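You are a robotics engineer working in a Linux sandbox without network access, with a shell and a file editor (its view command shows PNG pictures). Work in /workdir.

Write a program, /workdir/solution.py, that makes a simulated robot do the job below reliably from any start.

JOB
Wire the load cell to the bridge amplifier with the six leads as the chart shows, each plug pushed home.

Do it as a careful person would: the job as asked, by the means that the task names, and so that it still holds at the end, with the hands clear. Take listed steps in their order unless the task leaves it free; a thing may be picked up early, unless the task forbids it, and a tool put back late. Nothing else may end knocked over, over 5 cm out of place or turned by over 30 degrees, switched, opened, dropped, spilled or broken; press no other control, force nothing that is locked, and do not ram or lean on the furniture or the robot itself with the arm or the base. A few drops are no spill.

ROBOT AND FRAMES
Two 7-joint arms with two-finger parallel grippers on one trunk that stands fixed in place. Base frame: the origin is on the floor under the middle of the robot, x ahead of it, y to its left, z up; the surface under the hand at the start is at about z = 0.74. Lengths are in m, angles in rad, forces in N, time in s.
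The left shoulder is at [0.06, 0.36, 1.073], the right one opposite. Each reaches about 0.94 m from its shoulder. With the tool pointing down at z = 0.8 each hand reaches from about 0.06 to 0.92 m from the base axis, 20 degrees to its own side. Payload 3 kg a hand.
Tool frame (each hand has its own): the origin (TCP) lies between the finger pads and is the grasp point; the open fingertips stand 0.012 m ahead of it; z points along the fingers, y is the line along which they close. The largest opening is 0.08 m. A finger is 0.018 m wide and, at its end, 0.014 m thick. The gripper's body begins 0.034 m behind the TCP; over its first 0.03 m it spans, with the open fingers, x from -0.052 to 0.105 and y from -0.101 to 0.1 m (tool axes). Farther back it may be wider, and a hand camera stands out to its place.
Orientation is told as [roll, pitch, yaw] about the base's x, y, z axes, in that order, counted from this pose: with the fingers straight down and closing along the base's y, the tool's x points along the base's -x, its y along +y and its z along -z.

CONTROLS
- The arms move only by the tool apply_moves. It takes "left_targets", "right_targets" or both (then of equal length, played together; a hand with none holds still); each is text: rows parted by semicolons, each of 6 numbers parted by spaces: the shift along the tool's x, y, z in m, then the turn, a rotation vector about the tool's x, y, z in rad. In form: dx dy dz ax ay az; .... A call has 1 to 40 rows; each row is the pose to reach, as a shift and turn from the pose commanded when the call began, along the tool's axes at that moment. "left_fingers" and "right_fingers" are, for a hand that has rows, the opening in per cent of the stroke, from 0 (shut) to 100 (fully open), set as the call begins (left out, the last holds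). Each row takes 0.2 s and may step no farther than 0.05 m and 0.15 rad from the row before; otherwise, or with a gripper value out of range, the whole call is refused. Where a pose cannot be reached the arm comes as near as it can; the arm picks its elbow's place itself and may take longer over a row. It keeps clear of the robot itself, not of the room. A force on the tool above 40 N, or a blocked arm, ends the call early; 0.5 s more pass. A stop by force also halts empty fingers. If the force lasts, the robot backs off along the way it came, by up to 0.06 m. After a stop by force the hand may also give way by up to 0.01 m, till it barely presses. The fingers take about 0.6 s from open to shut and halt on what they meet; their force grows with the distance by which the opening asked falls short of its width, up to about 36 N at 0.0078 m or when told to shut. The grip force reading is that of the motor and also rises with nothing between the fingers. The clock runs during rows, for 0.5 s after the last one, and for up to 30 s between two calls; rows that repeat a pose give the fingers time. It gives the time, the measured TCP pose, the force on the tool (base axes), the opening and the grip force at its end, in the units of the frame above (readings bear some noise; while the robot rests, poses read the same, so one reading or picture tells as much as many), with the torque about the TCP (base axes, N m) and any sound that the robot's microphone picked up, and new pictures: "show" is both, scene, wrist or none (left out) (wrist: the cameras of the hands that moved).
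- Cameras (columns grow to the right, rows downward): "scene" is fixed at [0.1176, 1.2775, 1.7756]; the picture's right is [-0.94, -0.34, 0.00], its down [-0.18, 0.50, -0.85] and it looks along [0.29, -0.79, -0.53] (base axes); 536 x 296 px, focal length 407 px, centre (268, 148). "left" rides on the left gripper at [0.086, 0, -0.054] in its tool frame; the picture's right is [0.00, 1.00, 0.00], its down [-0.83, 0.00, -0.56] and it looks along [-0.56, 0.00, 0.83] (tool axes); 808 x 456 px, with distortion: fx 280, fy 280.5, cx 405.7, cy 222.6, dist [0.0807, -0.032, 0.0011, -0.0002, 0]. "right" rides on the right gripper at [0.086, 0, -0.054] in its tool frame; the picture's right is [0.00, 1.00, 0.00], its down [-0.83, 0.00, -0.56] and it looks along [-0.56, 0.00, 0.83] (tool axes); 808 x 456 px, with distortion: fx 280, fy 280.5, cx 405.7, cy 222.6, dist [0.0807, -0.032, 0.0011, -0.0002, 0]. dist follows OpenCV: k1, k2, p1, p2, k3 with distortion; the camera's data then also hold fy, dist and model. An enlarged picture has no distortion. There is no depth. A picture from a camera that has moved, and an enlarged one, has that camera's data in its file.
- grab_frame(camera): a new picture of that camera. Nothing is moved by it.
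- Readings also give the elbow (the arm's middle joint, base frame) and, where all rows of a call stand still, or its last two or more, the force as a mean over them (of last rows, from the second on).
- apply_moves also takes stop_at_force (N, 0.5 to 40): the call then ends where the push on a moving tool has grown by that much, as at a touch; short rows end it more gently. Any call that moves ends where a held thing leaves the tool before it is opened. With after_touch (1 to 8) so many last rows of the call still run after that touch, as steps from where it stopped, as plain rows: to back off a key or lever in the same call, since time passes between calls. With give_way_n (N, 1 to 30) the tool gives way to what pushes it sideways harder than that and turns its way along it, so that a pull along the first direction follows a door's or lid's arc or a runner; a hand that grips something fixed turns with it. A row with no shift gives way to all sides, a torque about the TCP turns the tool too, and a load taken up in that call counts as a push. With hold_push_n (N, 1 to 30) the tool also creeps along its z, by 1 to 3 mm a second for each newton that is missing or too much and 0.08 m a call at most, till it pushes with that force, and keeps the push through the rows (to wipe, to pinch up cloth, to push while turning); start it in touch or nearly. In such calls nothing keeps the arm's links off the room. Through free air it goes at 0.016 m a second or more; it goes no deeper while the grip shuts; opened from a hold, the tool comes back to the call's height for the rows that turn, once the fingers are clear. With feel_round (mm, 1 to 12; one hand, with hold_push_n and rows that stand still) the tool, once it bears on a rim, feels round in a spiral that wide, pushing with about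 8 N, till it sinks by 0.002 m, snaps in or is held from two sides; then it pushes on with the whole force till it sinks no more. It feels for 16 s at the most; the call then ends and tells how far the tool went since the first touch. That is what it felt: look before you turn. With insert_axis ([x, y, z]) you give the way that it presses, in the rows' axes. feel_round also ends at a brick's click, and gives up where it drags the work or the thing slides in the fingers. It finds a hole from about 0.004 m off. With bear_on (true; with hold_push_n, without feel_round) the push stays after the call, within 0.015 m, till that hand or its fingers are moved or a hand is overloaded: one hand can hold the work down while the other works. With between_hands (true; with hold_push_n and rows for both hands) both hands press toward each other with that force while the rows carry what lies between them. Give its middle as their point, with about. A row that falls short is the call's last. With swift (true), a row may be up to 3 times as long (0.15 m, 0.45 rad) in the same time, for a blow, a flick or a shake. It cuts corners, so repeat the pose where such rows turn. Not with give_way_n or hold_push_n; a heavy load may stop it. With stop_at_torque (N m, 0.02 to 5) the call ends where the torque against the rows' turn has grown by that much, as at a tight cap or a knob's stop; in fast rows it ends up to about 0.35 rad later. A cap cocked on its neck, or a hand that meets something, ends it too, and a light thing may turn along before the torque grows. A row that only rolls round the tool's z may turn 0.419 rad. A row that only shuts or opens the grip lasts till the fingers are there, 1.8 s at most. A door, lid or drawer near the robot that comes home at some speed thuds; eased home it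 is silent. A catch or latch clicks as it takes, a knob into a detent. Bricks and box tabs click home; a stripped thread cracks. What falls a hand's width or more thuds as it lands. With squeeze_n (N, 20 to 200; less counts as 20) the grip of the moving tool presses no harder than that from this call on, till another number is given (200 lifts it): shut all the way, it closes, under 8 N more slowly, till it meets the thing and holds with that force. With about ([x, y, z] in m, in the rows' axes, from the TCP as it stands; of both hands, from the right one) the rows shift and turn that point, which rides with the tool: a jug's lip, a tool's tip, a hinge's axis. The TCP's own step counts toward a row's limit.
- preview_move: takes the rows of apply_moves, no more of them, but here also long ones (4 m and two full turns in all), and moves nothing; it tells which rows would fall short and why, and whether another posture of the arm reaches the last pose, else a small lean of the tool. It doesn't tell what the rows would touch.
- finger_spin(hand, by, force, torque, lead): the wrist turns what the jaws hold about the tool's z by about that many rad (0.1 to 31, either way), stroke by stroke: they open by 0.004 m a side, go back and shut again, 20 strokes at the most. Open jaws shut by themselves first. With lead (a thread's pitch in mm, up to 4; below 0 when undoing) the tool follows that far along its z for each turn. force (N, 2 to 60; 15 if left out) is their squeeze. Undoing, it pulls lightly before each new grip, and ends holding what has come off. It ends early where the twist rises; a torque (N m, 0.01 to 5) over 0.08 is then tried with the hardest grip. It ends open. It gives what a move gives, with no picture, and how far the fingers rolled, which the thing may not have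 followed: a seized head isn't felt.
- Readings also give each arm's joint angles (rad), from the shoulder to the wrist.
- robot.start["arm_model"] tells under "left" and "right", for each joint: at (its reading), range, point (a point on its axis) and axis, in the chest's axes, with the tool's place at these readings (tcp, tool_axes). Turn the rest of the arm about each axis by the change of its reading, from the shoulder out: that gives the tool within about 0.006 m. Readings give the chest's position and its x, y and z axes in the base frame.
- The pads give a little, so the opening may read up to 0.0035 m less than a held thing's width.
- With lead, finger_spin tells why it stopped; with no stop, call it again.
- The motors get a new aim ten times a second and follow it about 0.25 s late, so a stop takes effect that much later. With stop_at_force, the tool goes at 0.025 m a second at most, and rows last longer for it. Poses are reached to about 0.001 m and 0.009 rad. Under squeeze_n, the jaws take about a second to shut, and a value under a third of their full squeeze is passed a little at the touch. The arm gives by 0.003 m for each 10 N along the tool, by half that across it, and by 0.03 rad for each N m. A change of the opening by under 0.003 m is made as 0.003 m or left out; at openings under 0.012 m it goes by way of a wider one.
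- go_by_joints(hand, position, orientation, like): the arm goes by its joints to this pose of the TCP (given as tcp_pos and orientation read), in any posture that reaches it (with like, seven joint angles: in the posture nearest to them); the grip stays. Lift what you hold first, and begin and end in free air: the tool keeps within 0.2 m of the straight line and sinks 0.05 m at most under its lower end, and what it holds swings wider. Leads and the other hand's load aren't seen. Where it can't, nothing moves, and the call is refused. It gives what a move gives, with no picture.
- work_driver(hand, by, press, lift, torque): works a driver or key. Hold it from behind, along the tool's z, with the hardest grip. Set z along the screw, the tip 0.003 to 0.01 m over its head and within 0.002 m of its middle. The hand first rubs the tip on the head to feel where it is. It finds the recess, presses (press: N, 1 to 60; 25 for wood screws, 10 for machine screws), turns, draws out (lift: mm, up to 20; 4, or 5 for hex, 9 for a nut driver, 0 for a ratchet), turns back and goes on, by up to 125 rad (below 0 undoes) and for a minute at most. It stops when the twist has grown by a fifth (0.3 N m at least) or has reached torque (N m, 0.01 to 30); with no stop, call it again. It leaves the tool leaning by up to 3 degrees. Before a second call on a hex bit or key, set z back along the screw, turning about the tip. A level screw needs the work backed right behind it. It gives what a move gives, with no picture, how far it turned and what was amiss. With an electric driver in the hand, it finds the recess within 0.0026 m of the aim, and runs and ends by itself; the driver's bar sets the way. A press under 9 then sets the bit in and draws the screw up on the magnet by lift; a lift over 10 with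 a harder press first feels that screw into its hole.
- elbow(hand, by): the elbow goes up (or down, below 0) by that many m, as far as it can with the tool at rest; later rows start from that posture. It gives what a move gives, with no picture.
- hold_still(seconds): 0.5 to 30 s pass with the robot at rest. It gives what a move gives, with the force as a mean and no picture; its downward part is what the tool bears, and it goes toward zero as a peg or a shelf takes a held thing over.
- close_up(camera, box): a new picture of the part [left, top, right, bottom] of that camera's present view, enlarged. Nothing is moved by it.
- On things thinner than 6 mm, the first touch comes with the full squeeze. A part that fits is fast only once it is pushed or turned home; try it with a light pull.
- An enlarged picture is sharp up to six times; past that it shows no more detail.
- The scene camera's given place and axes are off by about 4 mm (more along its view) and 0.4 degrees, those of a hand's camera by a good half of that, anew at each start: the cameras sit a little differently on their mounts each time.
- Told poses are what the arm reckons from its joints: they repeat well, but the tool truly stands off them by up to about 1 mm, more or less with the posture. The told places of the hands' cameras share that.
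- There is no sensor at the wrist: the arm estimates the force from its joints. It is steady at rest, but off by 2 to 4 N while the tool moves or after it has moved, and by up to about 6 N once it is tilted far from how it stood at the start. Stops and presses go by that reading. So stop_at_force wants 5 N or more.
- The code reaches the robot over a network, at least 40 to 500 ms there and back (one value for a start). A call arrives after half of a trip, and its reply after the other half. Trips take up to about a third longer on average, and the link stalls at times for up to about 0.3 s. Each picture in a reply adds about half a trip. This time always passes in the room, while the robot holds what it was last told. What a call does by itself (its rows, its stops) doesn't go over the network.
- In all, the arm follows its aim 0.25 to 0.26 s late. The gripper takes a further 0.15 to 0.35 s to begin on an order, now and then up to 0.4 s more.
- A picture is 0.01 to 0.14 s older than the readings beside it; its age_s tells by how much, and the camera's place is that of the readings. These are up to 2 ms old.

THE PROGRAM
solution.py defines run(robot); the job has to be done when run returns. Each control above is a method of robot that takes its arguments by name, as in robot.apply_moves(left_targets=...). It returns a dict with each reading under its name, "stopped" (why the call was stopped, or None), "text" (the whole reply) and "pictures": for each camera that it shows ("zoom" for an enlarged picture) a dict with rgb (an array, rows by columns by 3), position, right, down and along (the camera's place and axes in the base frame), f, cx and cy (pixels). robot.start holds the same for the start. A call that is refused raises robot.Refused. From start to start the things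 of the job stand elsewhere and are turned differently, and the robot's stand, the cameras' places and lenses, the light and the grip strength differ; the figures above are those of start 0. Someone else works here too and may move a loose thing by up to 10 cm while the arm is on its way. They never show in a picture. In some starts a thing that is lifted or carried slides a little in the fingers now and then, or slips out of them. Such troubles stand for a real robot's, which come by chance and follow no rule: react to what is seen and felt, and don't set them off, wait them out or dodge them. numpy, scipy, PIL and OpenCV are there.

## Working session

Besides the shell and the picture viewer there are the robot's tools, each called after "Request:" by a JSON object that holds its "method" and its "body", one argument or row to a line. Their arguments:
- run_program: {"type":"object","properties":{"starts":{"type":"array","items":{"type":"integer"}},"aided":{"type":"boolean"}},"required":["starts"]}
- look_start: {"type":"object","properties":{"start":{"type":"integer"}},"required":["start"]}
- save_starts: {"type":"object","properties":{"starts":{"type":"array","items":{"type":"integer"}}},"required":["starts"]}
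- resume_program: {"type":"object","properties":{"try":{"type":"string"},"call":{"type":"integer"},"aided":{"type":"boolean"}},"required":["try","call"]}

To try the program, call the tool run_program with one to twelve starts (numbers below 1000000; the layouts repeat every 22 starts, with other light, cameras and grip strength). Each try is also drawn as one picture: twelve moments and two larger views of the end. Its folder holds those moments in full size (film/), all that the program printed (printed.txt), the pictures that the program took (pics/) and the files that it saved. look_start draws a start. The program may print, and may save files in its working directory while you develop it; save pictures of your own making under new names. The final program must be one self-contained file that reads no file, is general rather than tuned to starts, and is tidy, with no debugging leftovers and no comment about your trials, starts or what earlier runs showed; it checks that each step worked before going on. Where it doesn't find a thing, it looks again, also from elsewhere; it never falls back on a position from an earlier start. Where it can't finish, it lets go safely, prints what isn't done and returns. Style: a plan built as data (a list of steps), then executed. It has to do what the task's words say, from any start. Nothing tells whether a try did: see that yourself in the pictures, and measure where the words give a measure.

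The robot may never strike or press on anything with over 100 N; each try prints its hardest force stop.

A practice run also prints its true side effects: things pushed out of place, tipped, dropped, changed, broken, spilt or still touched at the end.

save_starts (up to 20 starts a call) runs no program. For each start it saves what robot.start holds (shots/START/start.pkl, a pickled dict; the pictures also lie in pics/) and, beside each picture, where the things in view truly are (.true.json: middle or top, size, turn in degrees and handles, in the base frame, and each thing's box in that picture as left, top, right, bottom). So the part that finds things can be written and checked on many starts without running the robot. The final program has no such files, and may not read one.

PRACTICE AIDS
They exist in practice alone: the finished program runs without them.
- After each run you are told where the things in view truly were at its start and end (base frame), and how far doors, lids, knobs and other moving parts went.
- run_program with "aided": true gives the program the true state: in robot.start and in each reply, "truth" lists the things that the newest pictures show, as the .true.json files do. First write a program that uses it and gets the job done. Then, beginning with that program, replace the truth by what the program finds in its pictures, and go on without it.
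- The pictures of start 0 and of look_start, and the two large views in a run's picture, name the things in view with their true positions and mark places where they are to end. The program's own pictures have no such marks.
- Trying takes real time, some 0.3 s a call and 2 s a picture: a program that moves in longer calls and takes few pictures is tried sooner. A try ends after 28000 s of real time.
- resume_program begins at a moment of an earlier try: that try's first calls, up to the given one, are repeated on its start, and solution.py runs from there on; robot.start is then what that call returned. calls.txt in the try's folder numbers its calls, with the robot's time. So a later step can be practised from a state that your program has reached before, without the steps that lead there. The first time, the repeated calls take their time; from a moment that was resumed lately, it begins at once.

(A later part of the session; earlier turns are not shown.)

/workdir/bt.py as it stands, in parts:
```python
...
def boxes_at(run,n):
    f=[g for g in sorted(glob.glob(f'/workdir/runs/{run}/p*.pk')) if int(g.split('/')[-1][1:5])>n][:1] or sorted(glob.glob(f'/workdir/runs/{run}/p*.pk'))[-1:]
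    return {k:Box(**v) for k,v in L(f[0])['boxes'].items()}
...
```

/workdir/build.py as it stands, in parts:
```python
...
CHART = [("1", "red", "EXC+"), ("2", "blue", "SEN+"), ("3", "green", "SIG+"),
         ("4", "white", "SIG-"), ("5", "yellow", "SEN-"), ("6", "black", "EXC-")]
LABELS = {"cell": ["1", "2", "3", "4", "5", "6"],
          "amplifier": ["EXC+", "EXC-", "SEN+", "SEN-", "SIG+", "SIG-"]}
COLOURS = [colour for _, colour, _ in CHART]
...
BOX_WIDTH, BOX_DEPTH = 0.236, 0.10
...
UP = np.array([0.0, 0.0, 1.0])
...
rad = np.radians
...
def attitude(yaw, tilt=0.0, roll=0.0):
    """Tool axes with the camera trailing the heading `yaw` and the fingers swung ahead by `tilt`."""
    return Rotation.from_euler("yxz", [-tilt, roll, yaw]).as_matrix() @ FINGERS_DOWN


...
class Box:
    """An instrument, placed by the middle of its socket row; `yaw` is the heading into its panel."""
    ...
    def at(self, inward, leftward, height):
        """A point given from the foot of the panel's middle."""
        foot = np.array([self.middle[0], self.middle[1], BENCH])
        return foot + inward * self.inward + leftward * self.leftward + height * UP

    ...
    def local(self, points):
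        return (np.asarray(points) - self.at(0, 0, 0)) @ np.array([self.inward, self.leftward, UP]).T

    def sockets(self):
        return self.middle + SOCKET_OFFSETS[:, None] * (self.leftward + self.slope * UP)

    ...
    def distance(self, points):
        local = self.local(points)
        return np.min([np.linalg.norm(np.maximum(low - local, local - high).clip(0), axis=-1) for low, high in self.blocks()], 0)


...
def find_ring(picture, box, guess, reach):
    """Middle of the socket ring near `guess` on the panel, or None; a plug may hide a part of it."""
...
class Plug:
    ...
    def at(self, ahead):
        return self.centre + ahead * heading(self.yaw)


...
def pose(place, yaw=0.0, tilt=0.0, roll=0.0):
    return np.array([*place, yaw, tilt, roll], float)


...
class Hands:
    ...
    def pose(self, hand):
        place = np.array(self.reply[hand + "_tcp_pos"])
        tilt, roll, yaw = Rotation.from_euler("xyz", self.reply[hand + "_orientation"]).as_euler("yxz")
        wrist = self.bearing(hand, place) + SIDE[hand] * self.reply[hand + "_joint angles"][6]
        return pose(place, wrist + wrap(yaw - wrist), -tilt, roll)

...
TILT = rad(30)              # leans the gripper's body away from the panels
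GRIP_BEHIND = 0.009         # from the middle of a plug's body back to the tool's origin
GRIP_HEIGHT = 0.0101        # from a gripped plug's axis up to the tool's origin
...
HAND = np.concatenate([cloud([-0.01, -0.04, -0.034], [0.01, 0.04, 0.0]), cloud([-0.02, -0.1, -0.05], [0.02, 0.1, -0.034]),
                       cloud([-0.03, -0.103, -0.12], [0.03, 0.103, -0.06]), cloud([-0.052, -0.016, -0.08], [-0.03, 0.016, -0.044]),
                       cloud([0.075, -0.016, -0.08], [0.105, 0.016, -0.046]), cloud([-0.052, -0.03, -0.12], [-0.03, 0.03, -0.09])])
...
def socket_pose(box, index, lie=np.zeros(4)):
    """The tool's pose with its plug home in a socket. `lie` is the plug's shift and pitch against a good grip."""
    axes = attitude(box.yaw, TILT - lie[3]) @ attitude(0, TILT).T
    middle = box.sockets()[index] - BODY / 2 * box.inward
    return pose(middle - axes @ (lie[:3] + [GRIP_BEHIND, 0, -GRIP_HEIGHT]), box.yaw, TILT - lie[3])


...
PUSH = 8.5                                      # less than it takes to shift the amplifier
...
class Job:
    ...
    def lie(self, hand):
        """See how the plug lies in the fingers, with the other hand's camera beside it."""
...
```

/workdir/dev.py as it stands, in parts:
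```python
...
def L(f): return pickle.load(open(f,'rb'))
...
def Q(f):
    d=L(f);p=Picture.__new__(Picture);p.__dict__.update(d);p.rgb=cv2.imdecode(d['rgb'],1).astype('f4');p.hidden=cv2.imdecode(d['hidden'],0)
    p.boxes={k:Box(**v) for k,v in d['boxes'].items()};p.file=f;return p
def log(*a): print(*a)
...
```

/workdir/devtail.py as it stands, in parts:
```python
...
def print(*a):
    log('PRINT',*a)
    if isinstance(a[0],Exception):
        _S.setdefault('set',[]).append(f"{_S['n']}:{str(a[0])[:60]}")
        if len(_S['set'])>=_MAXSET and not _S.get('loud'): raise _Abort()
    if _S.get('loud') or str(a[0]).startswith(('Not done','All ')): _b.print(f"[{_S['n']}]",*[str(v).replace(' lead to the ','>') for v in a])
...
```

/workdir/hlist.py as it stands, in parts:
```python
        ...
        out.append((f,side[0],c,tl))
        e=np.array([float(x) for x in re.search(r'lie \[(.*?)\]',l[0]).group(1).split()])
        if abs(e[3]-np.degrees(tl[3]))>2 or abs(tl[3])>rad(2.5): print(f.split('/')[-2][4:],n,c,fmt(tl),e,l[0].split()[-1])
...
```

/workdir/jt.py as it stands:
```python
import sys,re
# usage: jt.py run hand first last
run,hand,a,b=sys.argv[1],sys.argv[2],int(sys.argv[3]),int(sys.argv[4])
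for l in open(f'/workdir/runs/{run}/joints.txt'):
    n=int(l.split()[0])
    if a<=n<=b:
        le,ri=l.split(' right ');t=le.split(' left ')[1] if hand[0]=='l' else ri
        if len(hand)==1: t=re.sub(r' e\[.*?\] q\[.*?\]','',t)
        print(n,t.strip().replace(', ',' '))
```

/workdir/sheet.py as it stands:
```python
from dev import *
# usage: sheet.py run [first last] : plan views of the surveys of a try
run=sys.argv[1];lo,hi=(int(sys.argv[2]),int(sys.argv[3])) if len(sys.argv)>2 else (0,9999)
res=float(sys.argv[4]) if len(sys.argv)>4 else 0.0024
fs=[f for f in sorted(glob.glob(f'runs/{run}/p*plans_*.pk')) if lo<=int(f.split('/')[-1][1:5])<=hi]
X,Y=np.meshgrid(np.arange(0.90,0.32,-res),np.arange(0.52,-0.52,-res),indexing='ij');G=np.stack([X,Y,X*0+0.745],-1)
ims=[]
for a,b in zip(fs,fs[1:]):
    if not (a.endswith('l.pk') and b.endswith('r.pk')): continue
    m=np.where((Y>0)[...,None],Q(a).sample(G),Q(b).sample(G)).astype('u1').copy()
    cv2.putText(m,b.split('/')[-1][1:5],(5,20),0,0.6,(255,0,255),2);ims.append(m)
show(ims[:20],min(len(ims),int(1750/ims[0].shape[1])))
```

View /workdir/view/a.png

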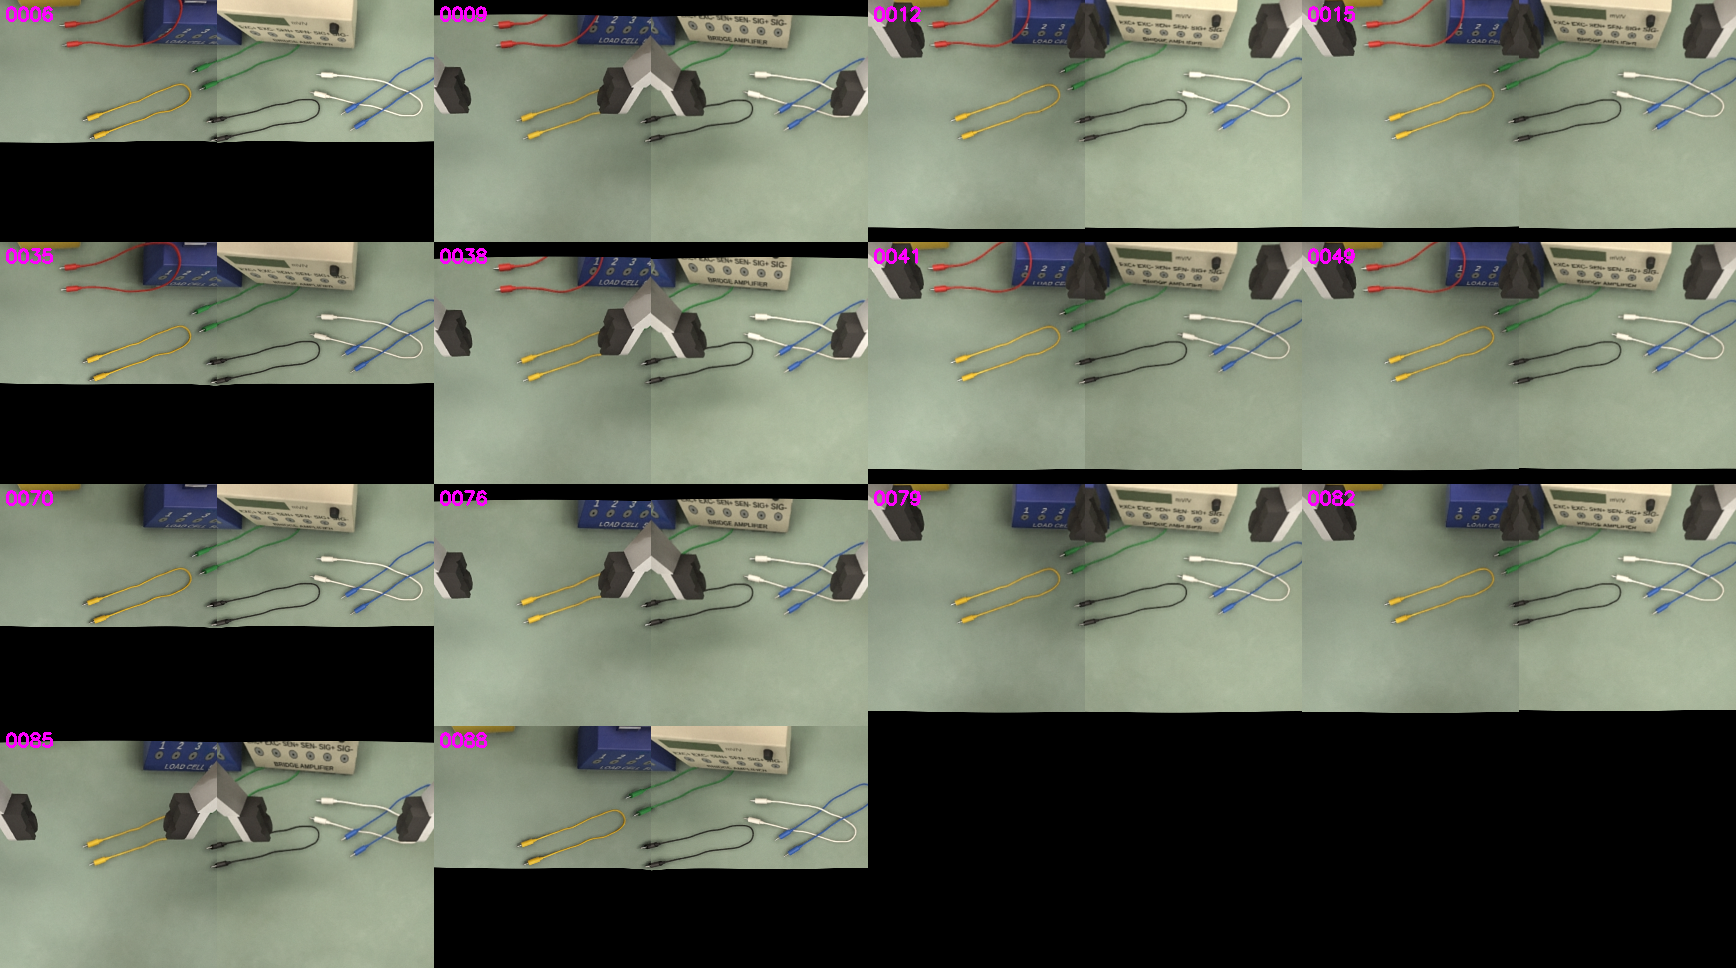

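```bash
cd /workdir
grep -v "untwist" runs/047_start9/log.txt | awk -F'[][ ]' '$2>=275' | cut -c1-200; python bt.py 047_start9 r 296 349 047_start9 | awk 'NR<12 || NR>22'; python sheet.py 047_start9 280 372 0.0018; ls runs/047_start9/p0[23]*{aim,lie,look}*.pk | xargs -n1 basename | tr '\n' ' '
```

```text
[278 581s]   push 11.1:0 9.6:3 7.5:1 5.6:-0 4.7:5 3.2:8 2.0:4 0.5:9 SNAP [9.1 1.4 0.4] -0.0003
[286 596s] black [<black 0.482,-0.118 87d s0.73>]
[286 596s] direct cell <right 0.481,-0.127 87d/30 cost 0.00 tail 0.00 > 
[296 616s] lie [-3.9  0.   0.2  0.5] 0.7458
[297 616s] box cell [-0.0023 -0.0015  0.0007] -0.9177
[301 621s]   push 13.1:7 NO [ 7.4 -0.1 -2. ] -0.001
[305 626s] lie [-3.9 -0.   0.2  0.5] 0.7433
[311 632s]   push 12.1:7 11.6:11 NO [10.8  0.4 -2.3] -0.0012
[316 639s] lie [-3.9 -0.   0.2  0.5] 0.7511
[333 670s]   push 10.6:-0 9.3:-0 7.2:-1 5.8:1 4.0:4 1.7:2 -0.1:4 -1.4:7 -2.2:7 -3.2:13 -3.6:4 -4.8:6 -6.5:5 NO [ 5.1 -3.2  3.4] -0.0001
[344 693s] trouble the black plug did not go into its socket
[344 693s] landing <black 0.476,-0.180 75d s0.06>
[349 715s] PRINT the black plug did not go into its socket
[354 725s] box cell [ 0.0031  0.0015 -0.0008] 1.3948
[354 725s] box amplifier [ 0.0119  0.0073 -0.0001] -6.5728
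[354 725s] inspect 7 7 7 0
[357 728s] black [<black 0.492,-0.180 96d s0.65>]
[357 728s] relocate <left 0.467,-0.144 -79d/10 cost 1.74 tail 0.05 >
[363 739s] PRINT the fingers did not close on the black lead alone
[367 748s] inspect 7 7 7 0
[370 750s] black [<black 0.493,-0.178 96d s0.61>]
[370 750s] relocate <left 0.466,-0.130 -84d/10 cost 1.79 tail 0.06 >
[376 761s] PRINT the fingers did not close on the black lead alone
[380 770s] inspect 7 7 7 0
[383 772s] black [<black 0.492,-0.180 97d s0.65>]
[383 772s] relocate <left 0.463,-0.112 -78d/10 cost 1.92 tail 0.08 >
[389 783s] PRINT the fingers did not close on the black lead alone
[389 783s] real 1721.1048 cpu 24.14
298 [ 24.2 144.7   0.7] [-1.4 -0.6  0. ] F [ 2.7 -0.9  0.9] 0.0109
299 [ 27.4 145.7   1.9] [-1.8 -0.2 -0.2] F [ 1.8 -0.8  1.4] 0.0109
300 [ 28.  144.8   0.7] [-1.8 -0.7  0. ] F [ 2.3 -0.   0.9] 0.0109
301 [ 31.4 146.1   2. ] [-1.7 -0.2 -0.2] F [-5.1  0.3  2.9] 0.0109
302 [ 29.2 144.5   1.5] [-1.3 -0.2  0.1] F [ 3.6 -0.1 -0.5] 0.0109
303 [  2.6 145.2  40.9] [-1.3 -0.3  0.1] F [ 2.9 -1.  -0.4] 0.0109
304 [  2.6 145.6  40.7] [-1.3 -0.3  0.1] F [ 2.8 -1.  -0.3] 0.0109
307 [ 24.9 145.1   2.4] [-1.9 -0.3  0. ] F [ 2.4 -0.4  1.4] 0.0109
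308 [ 27.1 145.    2.2] [-1.4 -0.3  0. ] F [ 2.2 -0.5  0.6] 0.0109
309 [ 27.1 144.9   2.2] [-1.4 -0.3  0. ] F [ 2.3 -0.4  0.6] 0.0109
310 [ 32.4 145.3   3.5] [-1.7 -0.5  0. ] F [-4.3  0.9  1.7] 0.0109
324 [ 37.3 145.8   0.8] [-1.9 -0.5 -0.4] F [ 0.7  3.7 -1.2] 0.0109
325 [ 39.1 145.8   0.1] [-1.9 -0.5 -0.7] F [-2.4  2.1  1.4] 0.0109
326 [ 41.4 145.7   1.2] [-1.9 -0.5 -0.5] F [-1.1  2.5  0.1] 0.0109
327 [ 43.2 145.7   1.3] [-1.6 -0.6 -0.4] F [-2.8  2.8  1.3] 0.0109
328 [ 44.5 145.9   0.8] [-1.5 -0.5 -0.2] F [-5.2  2.6 -0.1] 0.0109
329 [ 45.3 146.    0.6] [-1.7 -0.6 -0.3] F [-5.4  1.7  0.6] 0.0109
330 [ 46.3 146.2   0.6] [-1.6 -0.7 -0.5] F [-11.4   0.3   2.6] 0.0109
331 [ 46.7 145.9   0.5] [-1.4 -0.5 -0.3] F [-2.9  1.4 -0.1] 0.0109
332 [ 47.9 146.3   0.4] [-1.8 -0.7 -0.2] F [-4.7  0.8  0.1] 0.0109
333 [ 49.6 146.1   0.6] [-1.8 -0.6 -0.5] F [-3.7  3.7 -3.6] 0.0109
334 [ 49.6 145.7   0.7] [-1.4 -0.5  0.1] F [ 7.8  3.  -2.8] 0.0109
335 [ 48.9 145.8   1.1] [-1.4 -0.5 -0.2] F [ 7.9  2.6 -0.1] 0.0109
336 [ 48.1 145.8   1.1] [-1.7 -0.4 -0.1] F [ 9.6  2.1 -3. ] 0.0109
337 [ 47.6 145.8   0.9] [-1.7 -0.3 -0.3] F [ 6.6  2.2 -1.7] 0.0109
338 [ 46.5 145.7   0.9] [-1.3 -0.1 -0.1] F [ 7.9  2.6 -1.1] 0.0109
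339 [ 43.6 146.1   1.4] [-1.7 -0.3  0.1] F [4.9 0.9 0.2] 0.0109
340 [ 41.  146.3   1.2] [-1.8 -0.4 -0.2] F [ 4.5 -0.3  0.5] 0.0109
341 [ 38.1 146.4   1.4] [-1.9 -0.5  0.1] F [ 2.3 -1.  -2. ] 0.0109
342 [ 33.7 147.4   1.5] [-1.9 -0.5  0. ] F [ 2.3 -0.1  0.2] 0.0109
343 [ 30.1 146.9   1.3] [-1.7 -0.6 -0.1] F [ 2.4 -0.3 -0.8] 0.0109
344 [ 26.6 146.8   1.7] [-1.8 -0.4 -0.1] F [ 2.6 -0.   0.9] 0.0109
345 [-212.8   -2.1   90.5] [73.9  0.1  0.5] F [ 2.6 -1.  -0.4] 0.0109
346 [-211.8   -2.1  -19.7] [74.3 -0.4 -0.5] F [ 1.5 -0.3  0.5] 0.0109
347 [-211.7   -2.3  -31.5] [74.3 -0.4 -0.5] F [ 2.1 -1.3  0.6] 0.0109
348 [-211.8   -2.2  -31.3] [74.4 -0.1 -0.4] F [ 1.8 -1.8  0.6] 0.0201
349 [-212.    -2.6    8.5] [74.4 -0.1 -0.4] F [ 1.8 -0.1 -1.4] 0.0201
p0223_aim_lz.pk p0228_look_at_l.pk p0231_lie_rz.pk p0232_look_at_l.pk p0256_aim_rz.pk p0263_look_at_r.pk p0266_lie_lz.pk p0267_look_at_r.pk p0288_aim_rz.pk p0293_look_at_r.pk p0296_lie_lz.pk p0297_look_at_r.pk p0305_lie_lz.pk p0306_look_at_r.pk p0316_lie_lz.pk p0317_look_at_r.pk p0359_aim_lz.pk p0372_aim_lz.pk p0385_aim_lz.pk 
```

View /workdir/view/a.png

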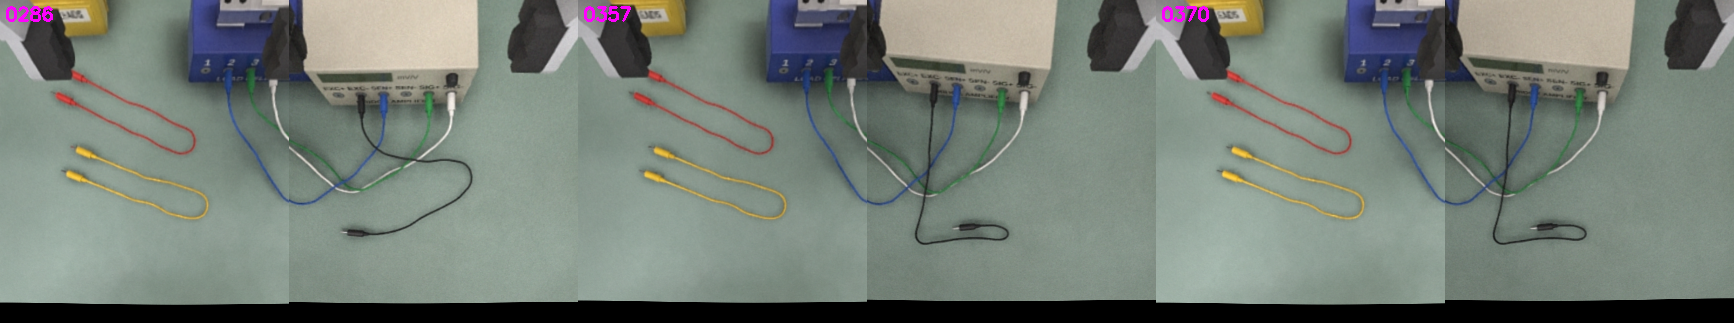

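```bash
cd /workdir && python jt.py 047_start9 l 358 363 | cut -c1-100; python jt.py 047_start9 l 373 376 | cut -c1-100;  python jt.py 047_start9 r 0 400 | grep -o "w0.01[01]." | uniq -c | tr '\n' ' '; cat > /tmp/c2.py <<'E'
from dev import *
B=L('/workdir/sv/boxes.pkl');print(type(B),list(B)[:3] if isinstance(B,dict) else B[0])
E
python /tmp/c2.py
```

```text
358 [0.4711 -0.1591 0.8792] [0.0 -0.171 -1.372] f[-0.1 -0.2 0.2] w0.0156
360 [0.4704 -0.1431 0.767] [-0.005 -0.178 -1.379] f[-0.7 0.4 0.8] w0.0156
361 [0.471 -0.1435 0.7548] [0.004 -0.175 -1.374] f[0.2 -0.9 -0.5] w0.0156
362 [0.471 -0.1436 0.7548] [0.004 -0.175 -1.374] f[0.0 -1.0 -0.5] w0.0
363 [0.4709 -0.1436 0.7548] [0.004 -0.175 -1.374] f[0.0 -1.2 -0.5] w0.016
373 [0.4694 -0.1306 0.767] [-0.001 -0.178 -1.468] f[-0.3 1.7 1.5] w0.016
374 [0.4684 -0.1296 0.7538] [-0.002 -0.178 -1.457] f[0.7 1.4 1.4] w0.016
375 [0.4684 -0.1296 0.7539] [-0.002 -0.178 -1.457] f[0.8 1.5 1.5] w0.0
376 [0.4684 -0.1296 0.7538] [-0.002 -0.178 -1.457] f[0.7 1.5 1.5] w0.016
     39 w0.0105      17 w0.0109       8 w0.0105       3 w0.0102      48 w0.0105      50 w0.0109 <class 'dict'> [(0, 'cell'), (0, 'amplifier'), (1, 'cell')]
```

```bash
cd /workdir && cat > /tmp/c2.py <<'E'
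from dev import *
B=L('/workdir/sv/boxes.pkl')
def mk(i,k):
    v=B[i,k]
    return Box(**v) if isinstance(v,dict) else (v if hasattr(v,'yaw') else Box(k,*v))
for i in range(22):
    bx={k:mk(i,k) for k in LABELS}
    c,a=bx['cell'],bx['amplifier']
    out=[]
    for k,o in (('cell',a),('amplifier',c)):
        b=bx[k]
        for idx in range(6):
            r=[]
            for tilt,gap in ((30,0.005),(30,-0.003),(36,-0.003),(42,-0.003)):
                p=socket_pose(b,idx)+pose(-gap*b.inward,tilt=rad(tilt-30));s=b.sockets()[idx]
                ok=[]
                for ang in range(-24,25,2):
                    pl=s+Rotation.from_rotvec(rad(ang)*b.inward).apply(p[:3]-s)
                    if o.distance(pl+HAND@attitude(p[3],p[4],rad(ang)).T).min()>0.001: ok.append(ang)
                r.append((min(ok),max(ok)) if ok else None)
            if any(x is None or x[0]>-12 or x[1]<12 for x in r): out.append(f"{k[0]}{idx} {r}")
    l=c.local(a.at(0,BOX_WIDTH/2,0))
    print(i,'amp corner in cell frame',(l[:2]*1000+[0,118]).round(),*out,sep='\n      ' if len(out)>5 else ' ')
E
python /tmp/c2.py
```

```text
0 amp corner in cell frame [ -9. -28.]
1 amp corner in cell frame [ 11. -36.]
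2 amp corner in cell frame [ 20. -33.] a0 [(-24, 24), (-2, 24), (-2, 24), (-24, 24)] a1 [(-24, 24), (-2, 24), (-24, 24), (-24, 24)]
3 amp corner in cell frame [-40. -30.] c4 [(-24, -10), (-24, -10), (-24, -10), (-24, -10)] c5 [(-24, -20), (-24, -24), (-24, -22), (-24, -22)]
4 amp corner in cell frame [-11. -28.]
5 amp corner in cell frame [ 12. -35.]
6 amp corner in cell frame [ -1. -24.]
7 amp corner in cell frame [ -7. -37.]
8 amp corner in cell frame [  2. -35.] a0 [(-2, 24), (-2, 24), (-2, 24), (-4, 24)]
9 amp corner in cell frame [-44. -19.] c3 [(-24, 10), (-24, 10), (-24, 10), (-24, 12)] c4 [(-24, -16), (-24, -18), (-24, -20), (-24, -22)] c5 [(-24, -22), None, None, None]
10 amp corner in cell frame [  6. -41.] a0 [(-24, 24), (-2, 24), (-24, 24), (-24, 24)]
11 amp corner in cell frame [ 29. -38.] a0 [(-2, 24), (0, 24), (-2, 24), (-2, 24)] a1 [(-2, 24), (0, 24), (-2, 24), (-2, 24)]
12 amp corner in cell frame [-31. -32.] c4 [(-24, -6), (-24, -8), (-24, -6), (-24, -8)] c5 [(-24, -16), (-24, -20), (-24, -18), (-24, -18)]
13 amp corner in cell frame [ -6. -36.]
14 amp corner in cell frame [ -9. -20.] c5 [(-24, 22), (-24, 6), (-24, 22), (-24, 24)]
15 amp corner in cell frame [ 37. -20.] a0 [(2, 24), (8, 24), (2, 24), (4, 24)] a1 [(2, 24), (4, 24), (2, 24), (2, 24)]
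16 amp corner in cell frame [ -9. -20.]
17 amp corner in cell frame [ 12. -21.] a0 [(-24, 24), (-2, 24), (-24, 24), (-24, 24)]
18 amp corner in cell frame [ -5. -34.]
19 amp corner in cell frame [-10. -31.]
20 amp corner in cell frame [ -0. -28.]
21 amp corner in cell frame [-25. -29.] c4 [(-24, 2), (-24, -10), (-24, -10), (-24, 4)] c5 [(-24, -14), (-24, -18), (-24, -18), (-24, -16)]
```

```bash
cd /workdir
cat held_data.py; cat > aimerr.py <<'E'
from bt import *
E=[]
for run in sorted(glob.glob('runs/'+sys.argv[1])):
    run=run[5:];txt=open(f'runs/{run}/log.txt').read().splitlines();fs=sorted(glob.glob(f'runs/{run}/p*.pk'))
    for k,l in enumerate(txt):
        if '] direct ' in l: name=l.split()[3];colour=txt[k-1].split()[2]
        if '] lie ' not in l: continue
        n=int(l[1:].split()[0]);lie=np.array([float(x) for x in re.search(r'lie \[(.*?)\]',l).group(1).split()])*[.001,.001,.001,rad(1)]
        g=glob.glob(f'runs/{run}/p{n+1:04d}_look_at*.pk')
        if not g: continue
        p=Q(g[0]);nxt=fs[fs.index(g[0])+1:]
        if not nxt: continue
        idx=LABELS[name].index(CHART[COLOURS.index(colour)][0 if name=='cell' else 2])
        box=Box(**L(nxt[0])['boxes'][name]);old=p.boxes[name]
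        level=attitude(0,TILT)@attitude(*p.pose[3:]).T
        mid=p.pose[:3]+(lie[:3]+[GRIP_BEHIND,0,-GRIP_HEIGHT])@level
        t=[x for x in p.truth or [] if x['name']==colour+' plug']
        if not t: continue
        x=min(t,key=lambda x:np.linalg.norm(np.array(x['centre'])-mid));held=np.array(x['centre'])
        S=[np.array(x['centre']) for f in nxt[:8] for x in L(f)['truth'] or [] if x['name']==colour+' plug' and x.get('tilt')==90 and np.linalg.norm(np.array(x['centre'])-box.sockets()[idx])<0.016]
        if not S or np.linalg.norm(held-mid)>0.01: continue
        A=np.array([box.inward,box.leftward,UP])
        es=A@(box.sockets()[idx]-S[0])*1000-[12.5,0,0];eo=A@(old.sockets()[idx]-S[0])*1000-[12.5,0,0];eh=A@(mid-held)*1000+[2.5,0,0]
        rings=[i for i,s in enumerate(box.sockets()) if find_ring(p,box,s,0.003) is not None]
        E.append(np.r_[es,eo,eh,es-eh,np.degrees(box.yaw-old.yaw)])
        if abs(es-eh)[1:].max()>1.0 or abs(es[0])>1.8: print(run[9:],n,colour,name[0],idx,p.hand[0],es.round(1),eo.round(1),eh.round(1),rings,round(E[-1][-1],1))
E=np.array(E);print(len(E),E.mean(0).round(2),E.std(0).round(2),sep='\n')
E
python aimerr.py '047_start*'
```

```text
from dev import *
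def data(pat='/workdir/runs/029*/p*_insert_?z.pk'):
    out=[]
    for f in sorted(glob.glob(pat)):
        d=L(f);tt=[x for x in (d['truth'] or []) if x['name'].endswith(' plug')]
        if not tt: continue
        x=min(tt,key=lambda x:np.linalg.norm(np.array(x['centre'])-d['pose'][:3]))
        ax=attitude(*d['pose'][3:])@attitude(0,TILT).T
        pit=rad(x.get('tilt',90)-90)-(d['pose'][4]-TILT)
        tl=np.r_[(np.array(x['centre'])-d['pose'][:3])@ax-[GRIP_BEHIND,0,-GRIP_HEIGHT]-0.0025*np.array([np.cos(pit),0,np.sin(pit)]),pit]
        if np.linalg.norm(tl[:3])<0.015: out.append((f,x['name'].split()[0],tl))
    return out
def fmt(l): return np.r_[l[:3]*1000,np.degrees(l[3])].round(1)
if __name__=='__main__':
    D=data();pickle.dump(D,open('/workdir/sv/held.pkl','wb'));print(len(D))
11 310 red c 0 l [-3.7  0.9  0.5] [ 0.  -0.2 -0.7] [-0.6  0.7  0.2] [0, 1, 2, 3, 4, 5] 1.0
11 368 yellow c 4 l [-2.4  0.3 -0.1] [-2.1  0.3 -0.2] [0.  0.1 0.9] [0, 1, 2, 3, 4, 5] -0.3
19 393 red c 0 l [-3.   0.8  0.4] [-1.  -0.5 -0.5] [-0.8  0.7 -1.3] [0, 1, 2, 3, 4, 5] 0.4
19 487 yellow a 3 r [ 0.6 -0.9  0.2] [ 0.5 -0.5  0.4] [-0.9  0.2 -0.1] [0, 1, 2, 3, 4, 5] -0.0
2 98 white a 5 r [ 0.5  0.5 -0.5] [ 0.7  0.6 -0.7] [-0.7  0.   0.6] [0, 1, 2, 3, 4, 5] -0.0
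2 132 white c 3 r [-1.2  0.8 -0.4] [-0.5  0.9 -1.4] [-0.7 -0.6  0.5] [0, 1, 2, 3, 4, 5] -0.4
2 325 red a 0 r [-7.5 -2.8 -0.4] [-7.6 -2.7 -0.2] [-0.6  0.   0.4] [0, 1, 2, 3, 4, 5] -0.1
20 167 white a 5 r [ 0.7 -0.4  0.1] [ 0.7 -0.3  0.2] [-0.6  0.7  0.2] [0, 1, 2, 3, 4, 5] -0.1
20 339 red c 0 l [-2.1  0.1 -1.1] [-3.4  0.2 -0. ] [-0.4 -0.1 -0.9] [0, 1, 2, 3, 4, 5] -0.2
7 410 yellow c 4 l [-1.2 -0.8  0.1] [-0.3 -0.7  0.1] [-0.6  0.4  0. ] [0, 1, 2, 3, 4, 5] -0.4
9 57 green a 4 r [-0.  -0.9 -0.1] [ 0.3 -0.9 -0.4] [-1.   0.3 -0.4] [0, 1, 2, 3, 4, 5] -0.1
70
[-0.41 -0.23  0.01 -0.12 -0.25 -0.1  -0.63 -0.11  0.2   0.22 -0.12 -0.19 -0.01]
[1.27 0.57 0.45 1.24 0.57 0.48 0.48 0.52 0.49 1.34 0.57 0.45 0.2 ]
```

```bash
cd /workdir && cat > land.py <<'E'
import re,glob,sys,numpy as np
E=[]
for run in sorted(glob.glob('runs/'+sys.argv[1])):
    t=open(run+'/log.txt').read().splitlines()
    for k,l in enumerate(t):
        if '] landing' in l:
            kind=t[k-1].split('] ')[1];c,x,y,a=re.search(r'<(\w+) (.*?),(.*?) (.*?)d',l).groups();x,y,a=map(float,(x,y,a))
            if not kind.startswith(('direct','relocate')): continue
            j=next((j for j in range(k+1,len(t)) if f'] {c} [' in t[j]),None)
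            if j is None: continue
            P=np.array([list(map(float,m)) for m in re.findall(r'<\w+ (.*?),(.*?) (.*?)d',t[j])]);p=P[np.hypot(P[:,0]-x,P[:,1]-y).argmin()]
            h=np.radians(a);d=(p[:2]-[x,y])*100;s=np.sign(a) or 1
            e=[d@[np.cos(h),np.sin(h)],s*d@[-np.sin(h),np.cos(h)],s*((p[2]-a+180)%360-180)]
            nx=t[j+1].split('] ')[1] if j+1<len(t) else ''
            if kind[0]=='d': E.append(e)
            if kind[0]=='r' or np.hypot(*e[:2])>5 or not nx.startswith('direct'): print(run[14:],l.split()[0][1:],c,re.sub(r'<.*>','',kind) if kind[0]=='d' else kind.split('cost')[1],f"{x:.2f},{y:.2f},{a:.0f}",np.round(e),nx[:3],re.findall(r'cost (\S+)',nx))
E=np.array(E);print(len(E),np.median(E,0),E.std(0))
E
python land.py '047*'; python land.py '041*' | tail -30
```

```text
0 249 black direct cell   0.50,-0.06,-75 [  -1.  -12. -122.] dir ['1.50']
0 272 black direct cell   0.50,-0.07,-75 [  -2.  -12. -121.] rel ['2.32']
0 294 black  2.32 tail 0.16 > 0.49,-0.04,75 [  5. -10. -12.] rel ['1.89']
0 314 black  1.89 tail 0.07 > 0.51,-0.11,75 [  3.  -8. -39.] rel ['2.13']
0 327 black  2.13 tail 0.13 > 0.51,-0.12,75 [ 5. -1. 18.] dir ['0.00']
0 351 black direct cell   0.49,-0.07,-75 [ 2. -4. -6.] dir ['1.50']
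0 483 yellow direct cell   0.48,0.00,-75 [ 1. -1. 20.] rel ['0.00']
0 516 yellow  0.00 tail 0.00 > 0.48,-0.18,-75 [ 1. -0.  3.] dir ['0.79']
11 106 white direct cell   0.58,0.00,-75 [ 6. -2. -9.] dir ['0.64']
11 231 black direct cell   0.52,-0.14,-75 [  2. -13. -66.] rel ['1.71']
11 264 black  1.71 tail 0.04 back> 0.58,-0.19,-40 [-0.  0.  9.] dir ['0.00']
13 183 blue direct cell   0.54,-0.17,-75 [ 6. -3.  9.] dir ['0.77']
19 50 green  2.21 tail 0.08 > 0.57,-0.06,0 [ 3.  2. -2.] dir ['0.00']
19 121 white direct cell   0.48,-0.19,-75 [ 6. -3. -7.] dir ['0.34']
19 182 blue direct cell   0.50,-0.19,-75 [ 5. -2. 12.] dir ['1.93']
19 247 black  2.45 tail 0.19 back> 0.50,-0.19,75 [ 1. -1. 19.] dir ['0.70']
2 305 red  1.00 tail 0.00 back> 0.43,0.11,75 [-0.  2. 12.] dir ['0.00']
20 115 white direct cell   0.51,-0.11,-75 [ 6. -3.  1.] rel ['1.97']
20 149 white  1.97 tail 0.05 > 0.51,-0.11,-75 [-0.  0. -1.] dir ['0.86']
20 393 yellow direct cell   0.51,-0.10,-75 [-0.  0. 30.] rel ['0.62']
20 427 yellow  0.62 tail 0.00 > 0.51,-0.10,-75 [1. 0. 2.] rel ['1.00']
20 440 yellow  1.00 tail 0.00 back> 0.56,-0.19,-75 [-0.  0.  2.] dir ['0.66']
3 156 white  1.03 tail 0.00 back> 0.43,-0.19,40 [-1. -1. -3.] dir ['0.70']
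3 170 white direct amplifier   0.45,-0.20,75 [   5.  -13. -126.] rel ['3.09']
3 200 white  3.09 tail 0.32 back> 0.45,-0.20,75 [   5.  -14. -103.] dir ['1.81']
5 203 white  1.90 tail 0.08 > 0.54,-0.19,75 [  3.  -2. -22.] dir ['0.00']
5 276 blue direct cell   0.54,-0.11,-75 [ 5. -2.  6.] dir ['0.86']
5 347 black  6.75 tail 0.00 > 0.55,-0.11,75 [3. 2. 0.] dir ['0.00']
5 362 black direct cell   0.52,-0.13,-75 [ 6.  1. 62.] dir ['1.27']
7 111 white direct cell   0.54,-0.12,-75 [-1.  3. 29.] rel ['0.00']
7 148 white  0.00 tail 0.00 > 0.54,-0.13,-75 [1. 0. 2.] dir ['0.80']
9 115 white  1.82 tail 0.06 > 0.55,0.00,75 [ 0. -0. -1.] dir ['0.00']
9 128 white direct cell   0.55,0.01,-75 [ 6.  1. -1.] dir ['0.93']
52 [ 1.09000959 -1.53668805  5.5       ] [ 2.54979481  3.80322651 40.32101219]
1 140 white direct cell   0.55,0.08,-75 [  6.  -0. -10.] dir ['0.82']
1 320 black direct cell   0.46,-0.04,-75 [ 4.  5. 35.] dir ['0.00']
1 407 red direct amplifier   0.49,0.13,75 [ 7. -1. 23.] rel ['0.54']
1 439 red  0.54 tail 0.00 > 0.49,0.13,75 [ 1. -0.  9.] dir ['1.25']
10 20 green  2.09 tail 0.06 > 0.48,0.02,75 [1. 1. 4.] dir ['0.16']
10 98 white  1.24 tail 0.00 back> 0.49,-0.08,40 [ -0.   1. -14.] dir ['0.00']
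10 332 black  2.23 tail 0.15 > 0.49,-0.08,75 [ 4. -3. 66.] dir ['0.59']
10 345 black direct cell   0.51,-0.11,-40 [ -2. -18. 145.] rel ['2.20']
13 50 green  1.84 tail 0.07 > 0.62,0.01,75 [-0.  0. -1.] dir ['0.00']
16 310 black  1.72 tail 0.04 > 0.48,-0.06,75 [ 0.  0. -2.] dir ['0.00']
16 323 black direct cell   0.48,-0.06,-75 [ 4.  3. 17.] dir ['0.00']
16 496 red direct amplifier   0.55,0.19,75 [ 7. -1.  2.] dir ['0.49']
20 56 green  1.70 tail 0.00 back> 0.51,0.10,40 [ 0.  1. 23.] dir ['0.59']
20 161 white direct cell   0.51,-0.11,-75 [ 6. -3.  1.] rel ['1.72']
20 557 black direct cell   0.54,-0.05,-75 [ 2.  3. 25.] rel ['0.00']
20 589 black  0.00 tail 0.00 > 0.55,-0.04,-75 [1. 0. 2.] dir ['1.23']
21 171 white  2.06 tail 0.11 > 0.46,-0.14,40 [  2.  -3. -17.] dir ['0.00']
21 184 white direct cell   0.46,-0.12,-75 [ 6. -3. -2.] dir ['0.66']
21 491 red direct amplifier   0.56,0.12,75 [ 6.  1. 13.] dir ['0.00']
21 572 yellow direct cell   0.44,-0.18,-75 [ 0. -1. 32.] rel ['0.00']
21 611 yellow  0.00 tail 0.00 > 0.45,-0.20,-75 [1. 0. 2.] dir ['0.70']
6 244 blue direct amplifier  twisted 0.61,-0.19,-75 [  -9.   -9. -168.] rel ['3.98']
6 261 blue  3.98 tail 0.00 > 0.61,-0.18,0 [  -1.    1. -180.] dir ['1.69']
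6 283 blue  2.36 tail 0.17 > 0.60,-0.20,75 [   8.   -4. -116.] rel ['1.98']
6 296 blue  1.98 tail 0.10 > 0.60,-0.19,75 [   6.   -6. -124.] rel ['1.70']
6 309 blue  1.70 tail 0.04 > 0.58,-0.20,75 [ 1.  0. 48.] dir ['0.00']
34 [ 0.71175237 -1.25917109  3.5       ] [ 3.32243297  3.83483667 47.77858571]
```

```bash
cd /workdir && grep -v "untwist" runs/041_start10/log.txt | awk -F'[][ ]' '$2>=320' | cut -c1-170;  grep -v "untwist" runs/041_start6/log.txt | awk -F'[][ ]' '$2>=236 && $2<325' | cut -c1-170; python sheet.py 041_start10 320 400 0.0018; cp view/a.png view/b.png; python sheet.py 041_start6 230 300 0.0018; python - <<'E'
import cv2,numpy as np
a,b=cv2.imread('/workdir/view/a.png'),cv2.imread('/workdir/view/b.png')
cv2.imwrite('/workdir/view/a.png',np.vstack([b[:969],a[:646]]))
E
```

```text
[327 532s] black [<black 0.610,-0.025 103d s0.63>, <black 0.592,-0.038 85d s0.53>]
[327 532s] relocate <right 0.504,-0.135 66d/10 cost 2.23 tail 0.15 >
[332 542s] landing <black 0.488,-0.084 75d s0.06>
[340 565s] black [<black 0.524,-0.048 141d s0.80>, <black 0.548,-0.067 -15d s0.58>]
[340 565s] direct cell <right 0.531,-0.053 141d/25 cost 0.59 tail 0.00 > 
[345 577s] landing <black 0.512,-0.108 -40d s0.06>
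[349 604s] box cell [ 0.0022  0.0015 -0.0006] -1.7148
[353 611s] lie [ 0.   0.1 -0.5  5.6] 0.5135
[360 619s]   push 11.1:1 11.0:7 10.9:11 NO [-10.4  -3.5   2. ] -0.0001
[366 626s] lie [ 1.   0.4 -0.6  1.4] 0.5247
[382 641s]   push 10.9:-1 9.3:2 9.1:7 6.3:3 5.3:6 2.3:3 1.8:7 1.2:10 0.7:13 0.1:17 -0.3:17 -2.8:13 SNAP [-13.1  -1.8   3.4] 0.0005
[397 664s] black [<black 0.611,0.038 175d s0.37>]
[397 664s] relocate <left 0.688,0.030 9d/10 cost 2.20 tail 0.08 back>
[399 669s] PRINT the black lead is not where it was seen
[403 678s] inspect 7 7 7 0
[412 686s] black [<black 0.654,0.058 -4d s0.36>]
[412 686s] relocate <left 0.688,0.032 9d/10 cost 3.55 tail 0.05 back>
[414 690s] PRINT the black lead is not where it was seen
[419 700s] inspect 7 7 7 0
[428 708s] black [<black 0.656,0.061 -15d s0.35>]
[428 708s] relocate <left 0.688,0.032 8d/10 cost 5.05 tail 0.05 back>
[430 713s] PRINT the black lead is not where it was seen
[434 721s] inspect 7 7 7 0
[443 730s] black [<black 0.718,0.003 -113d s0.49>]
[443 730s] relocate <left 0.643,0.027 -7d/10 cost 4.31 tail 0.10 >
[445 734s] PRINT the black lead is not where it was seen
[445 734s] real 1511.6272 cpu 23.5143
[239 363s] blue [<blue 0.696,-0.118 104d s0.62>, <blue 0.651,-0.121 103d s0.53>]
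[239 363s] direct amplifier <right 0.653,-0.130 103d/25 cost 0.31 tail 0.00 > twisted
[244 374s] landing <blue 0.608,-0.192 -75d s0.06>
[245 379s]    ! stopped in row 4 (right hand): the force on the tool changed by as much as was asked; the commanded pose now lies on the row's line, as far along as the t
[249 385s] trouble the blue lead did not come up freely
[249 385s] PRINT the blue lead did not come up freely
[253 393s] inspect 4 4 4 0
[256 396s] blue [<blue 0.675,-0.085 93d s0.63>, <blue 0.730,-0.114 79d s0.62>]
[256 396s] relocate <right 0.675,-0.094 93d/25 cost 3.98 tail 0.00 >
[261 406s] landing <blue 0.608,-0.180 0d s0.06>
[269 425s] blue [<blue 0.737,-0.105 106d s0.65>, <blue 0.597,-0.173 -180d s0.60>]
[269 425s] direct amplifier <right 0.606,-0.173 200d/25 cost 1.69 tail 0.00 > twisted
[271 433s] PRINT the blue lead is not where it was seen
[275 444s] inspect 4 4 4 0
[278 446s] blue [<blue 0.736,-0.105 105d s0.65>, <blue 0.597,-0.173 -179d s0.60>]
[278 446s] relocate <right 0.736,-0.270 56d/10 cost 2.36 tail 0.17 >
[283 456s] landing <blue 0.596,-0.204 75d s0.06>
[291 482s] blue [<blue 0.714,-0.199 36d s0.68>, <blue 0.656,-0.136 -41d s0.58>]
[291 482s] relocate <right 0.657,-0.261 64d/10 cost 1.98 tail 0.10 >
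[296 492s] landing <blue 0.596,-0.192 75d s0.06>
[304 511s] blue [<blue 0.665,-0.151 -49d s0.74>, <blue 0.711,-0.215 39d s0.60>]
[304 511s] relocate <right 0.680,-0.241 43d/10 cost 1.70 tail 0.04 >
[309 520s] landing <blue 0.584,-0.204 75d s0.06>
[317 540s] blue [<blue 0.665,-0.150 -49d s0.75>, <blue 0.585,-0.199 123d s0.70>]
[317 540s] direct amplifier <right 0.589,-0.207 123d/25 cost 0.00 tail 0.00 > twisted
[322 551s] landing <blue 0.620,-0.240 -75d s0.05>
```

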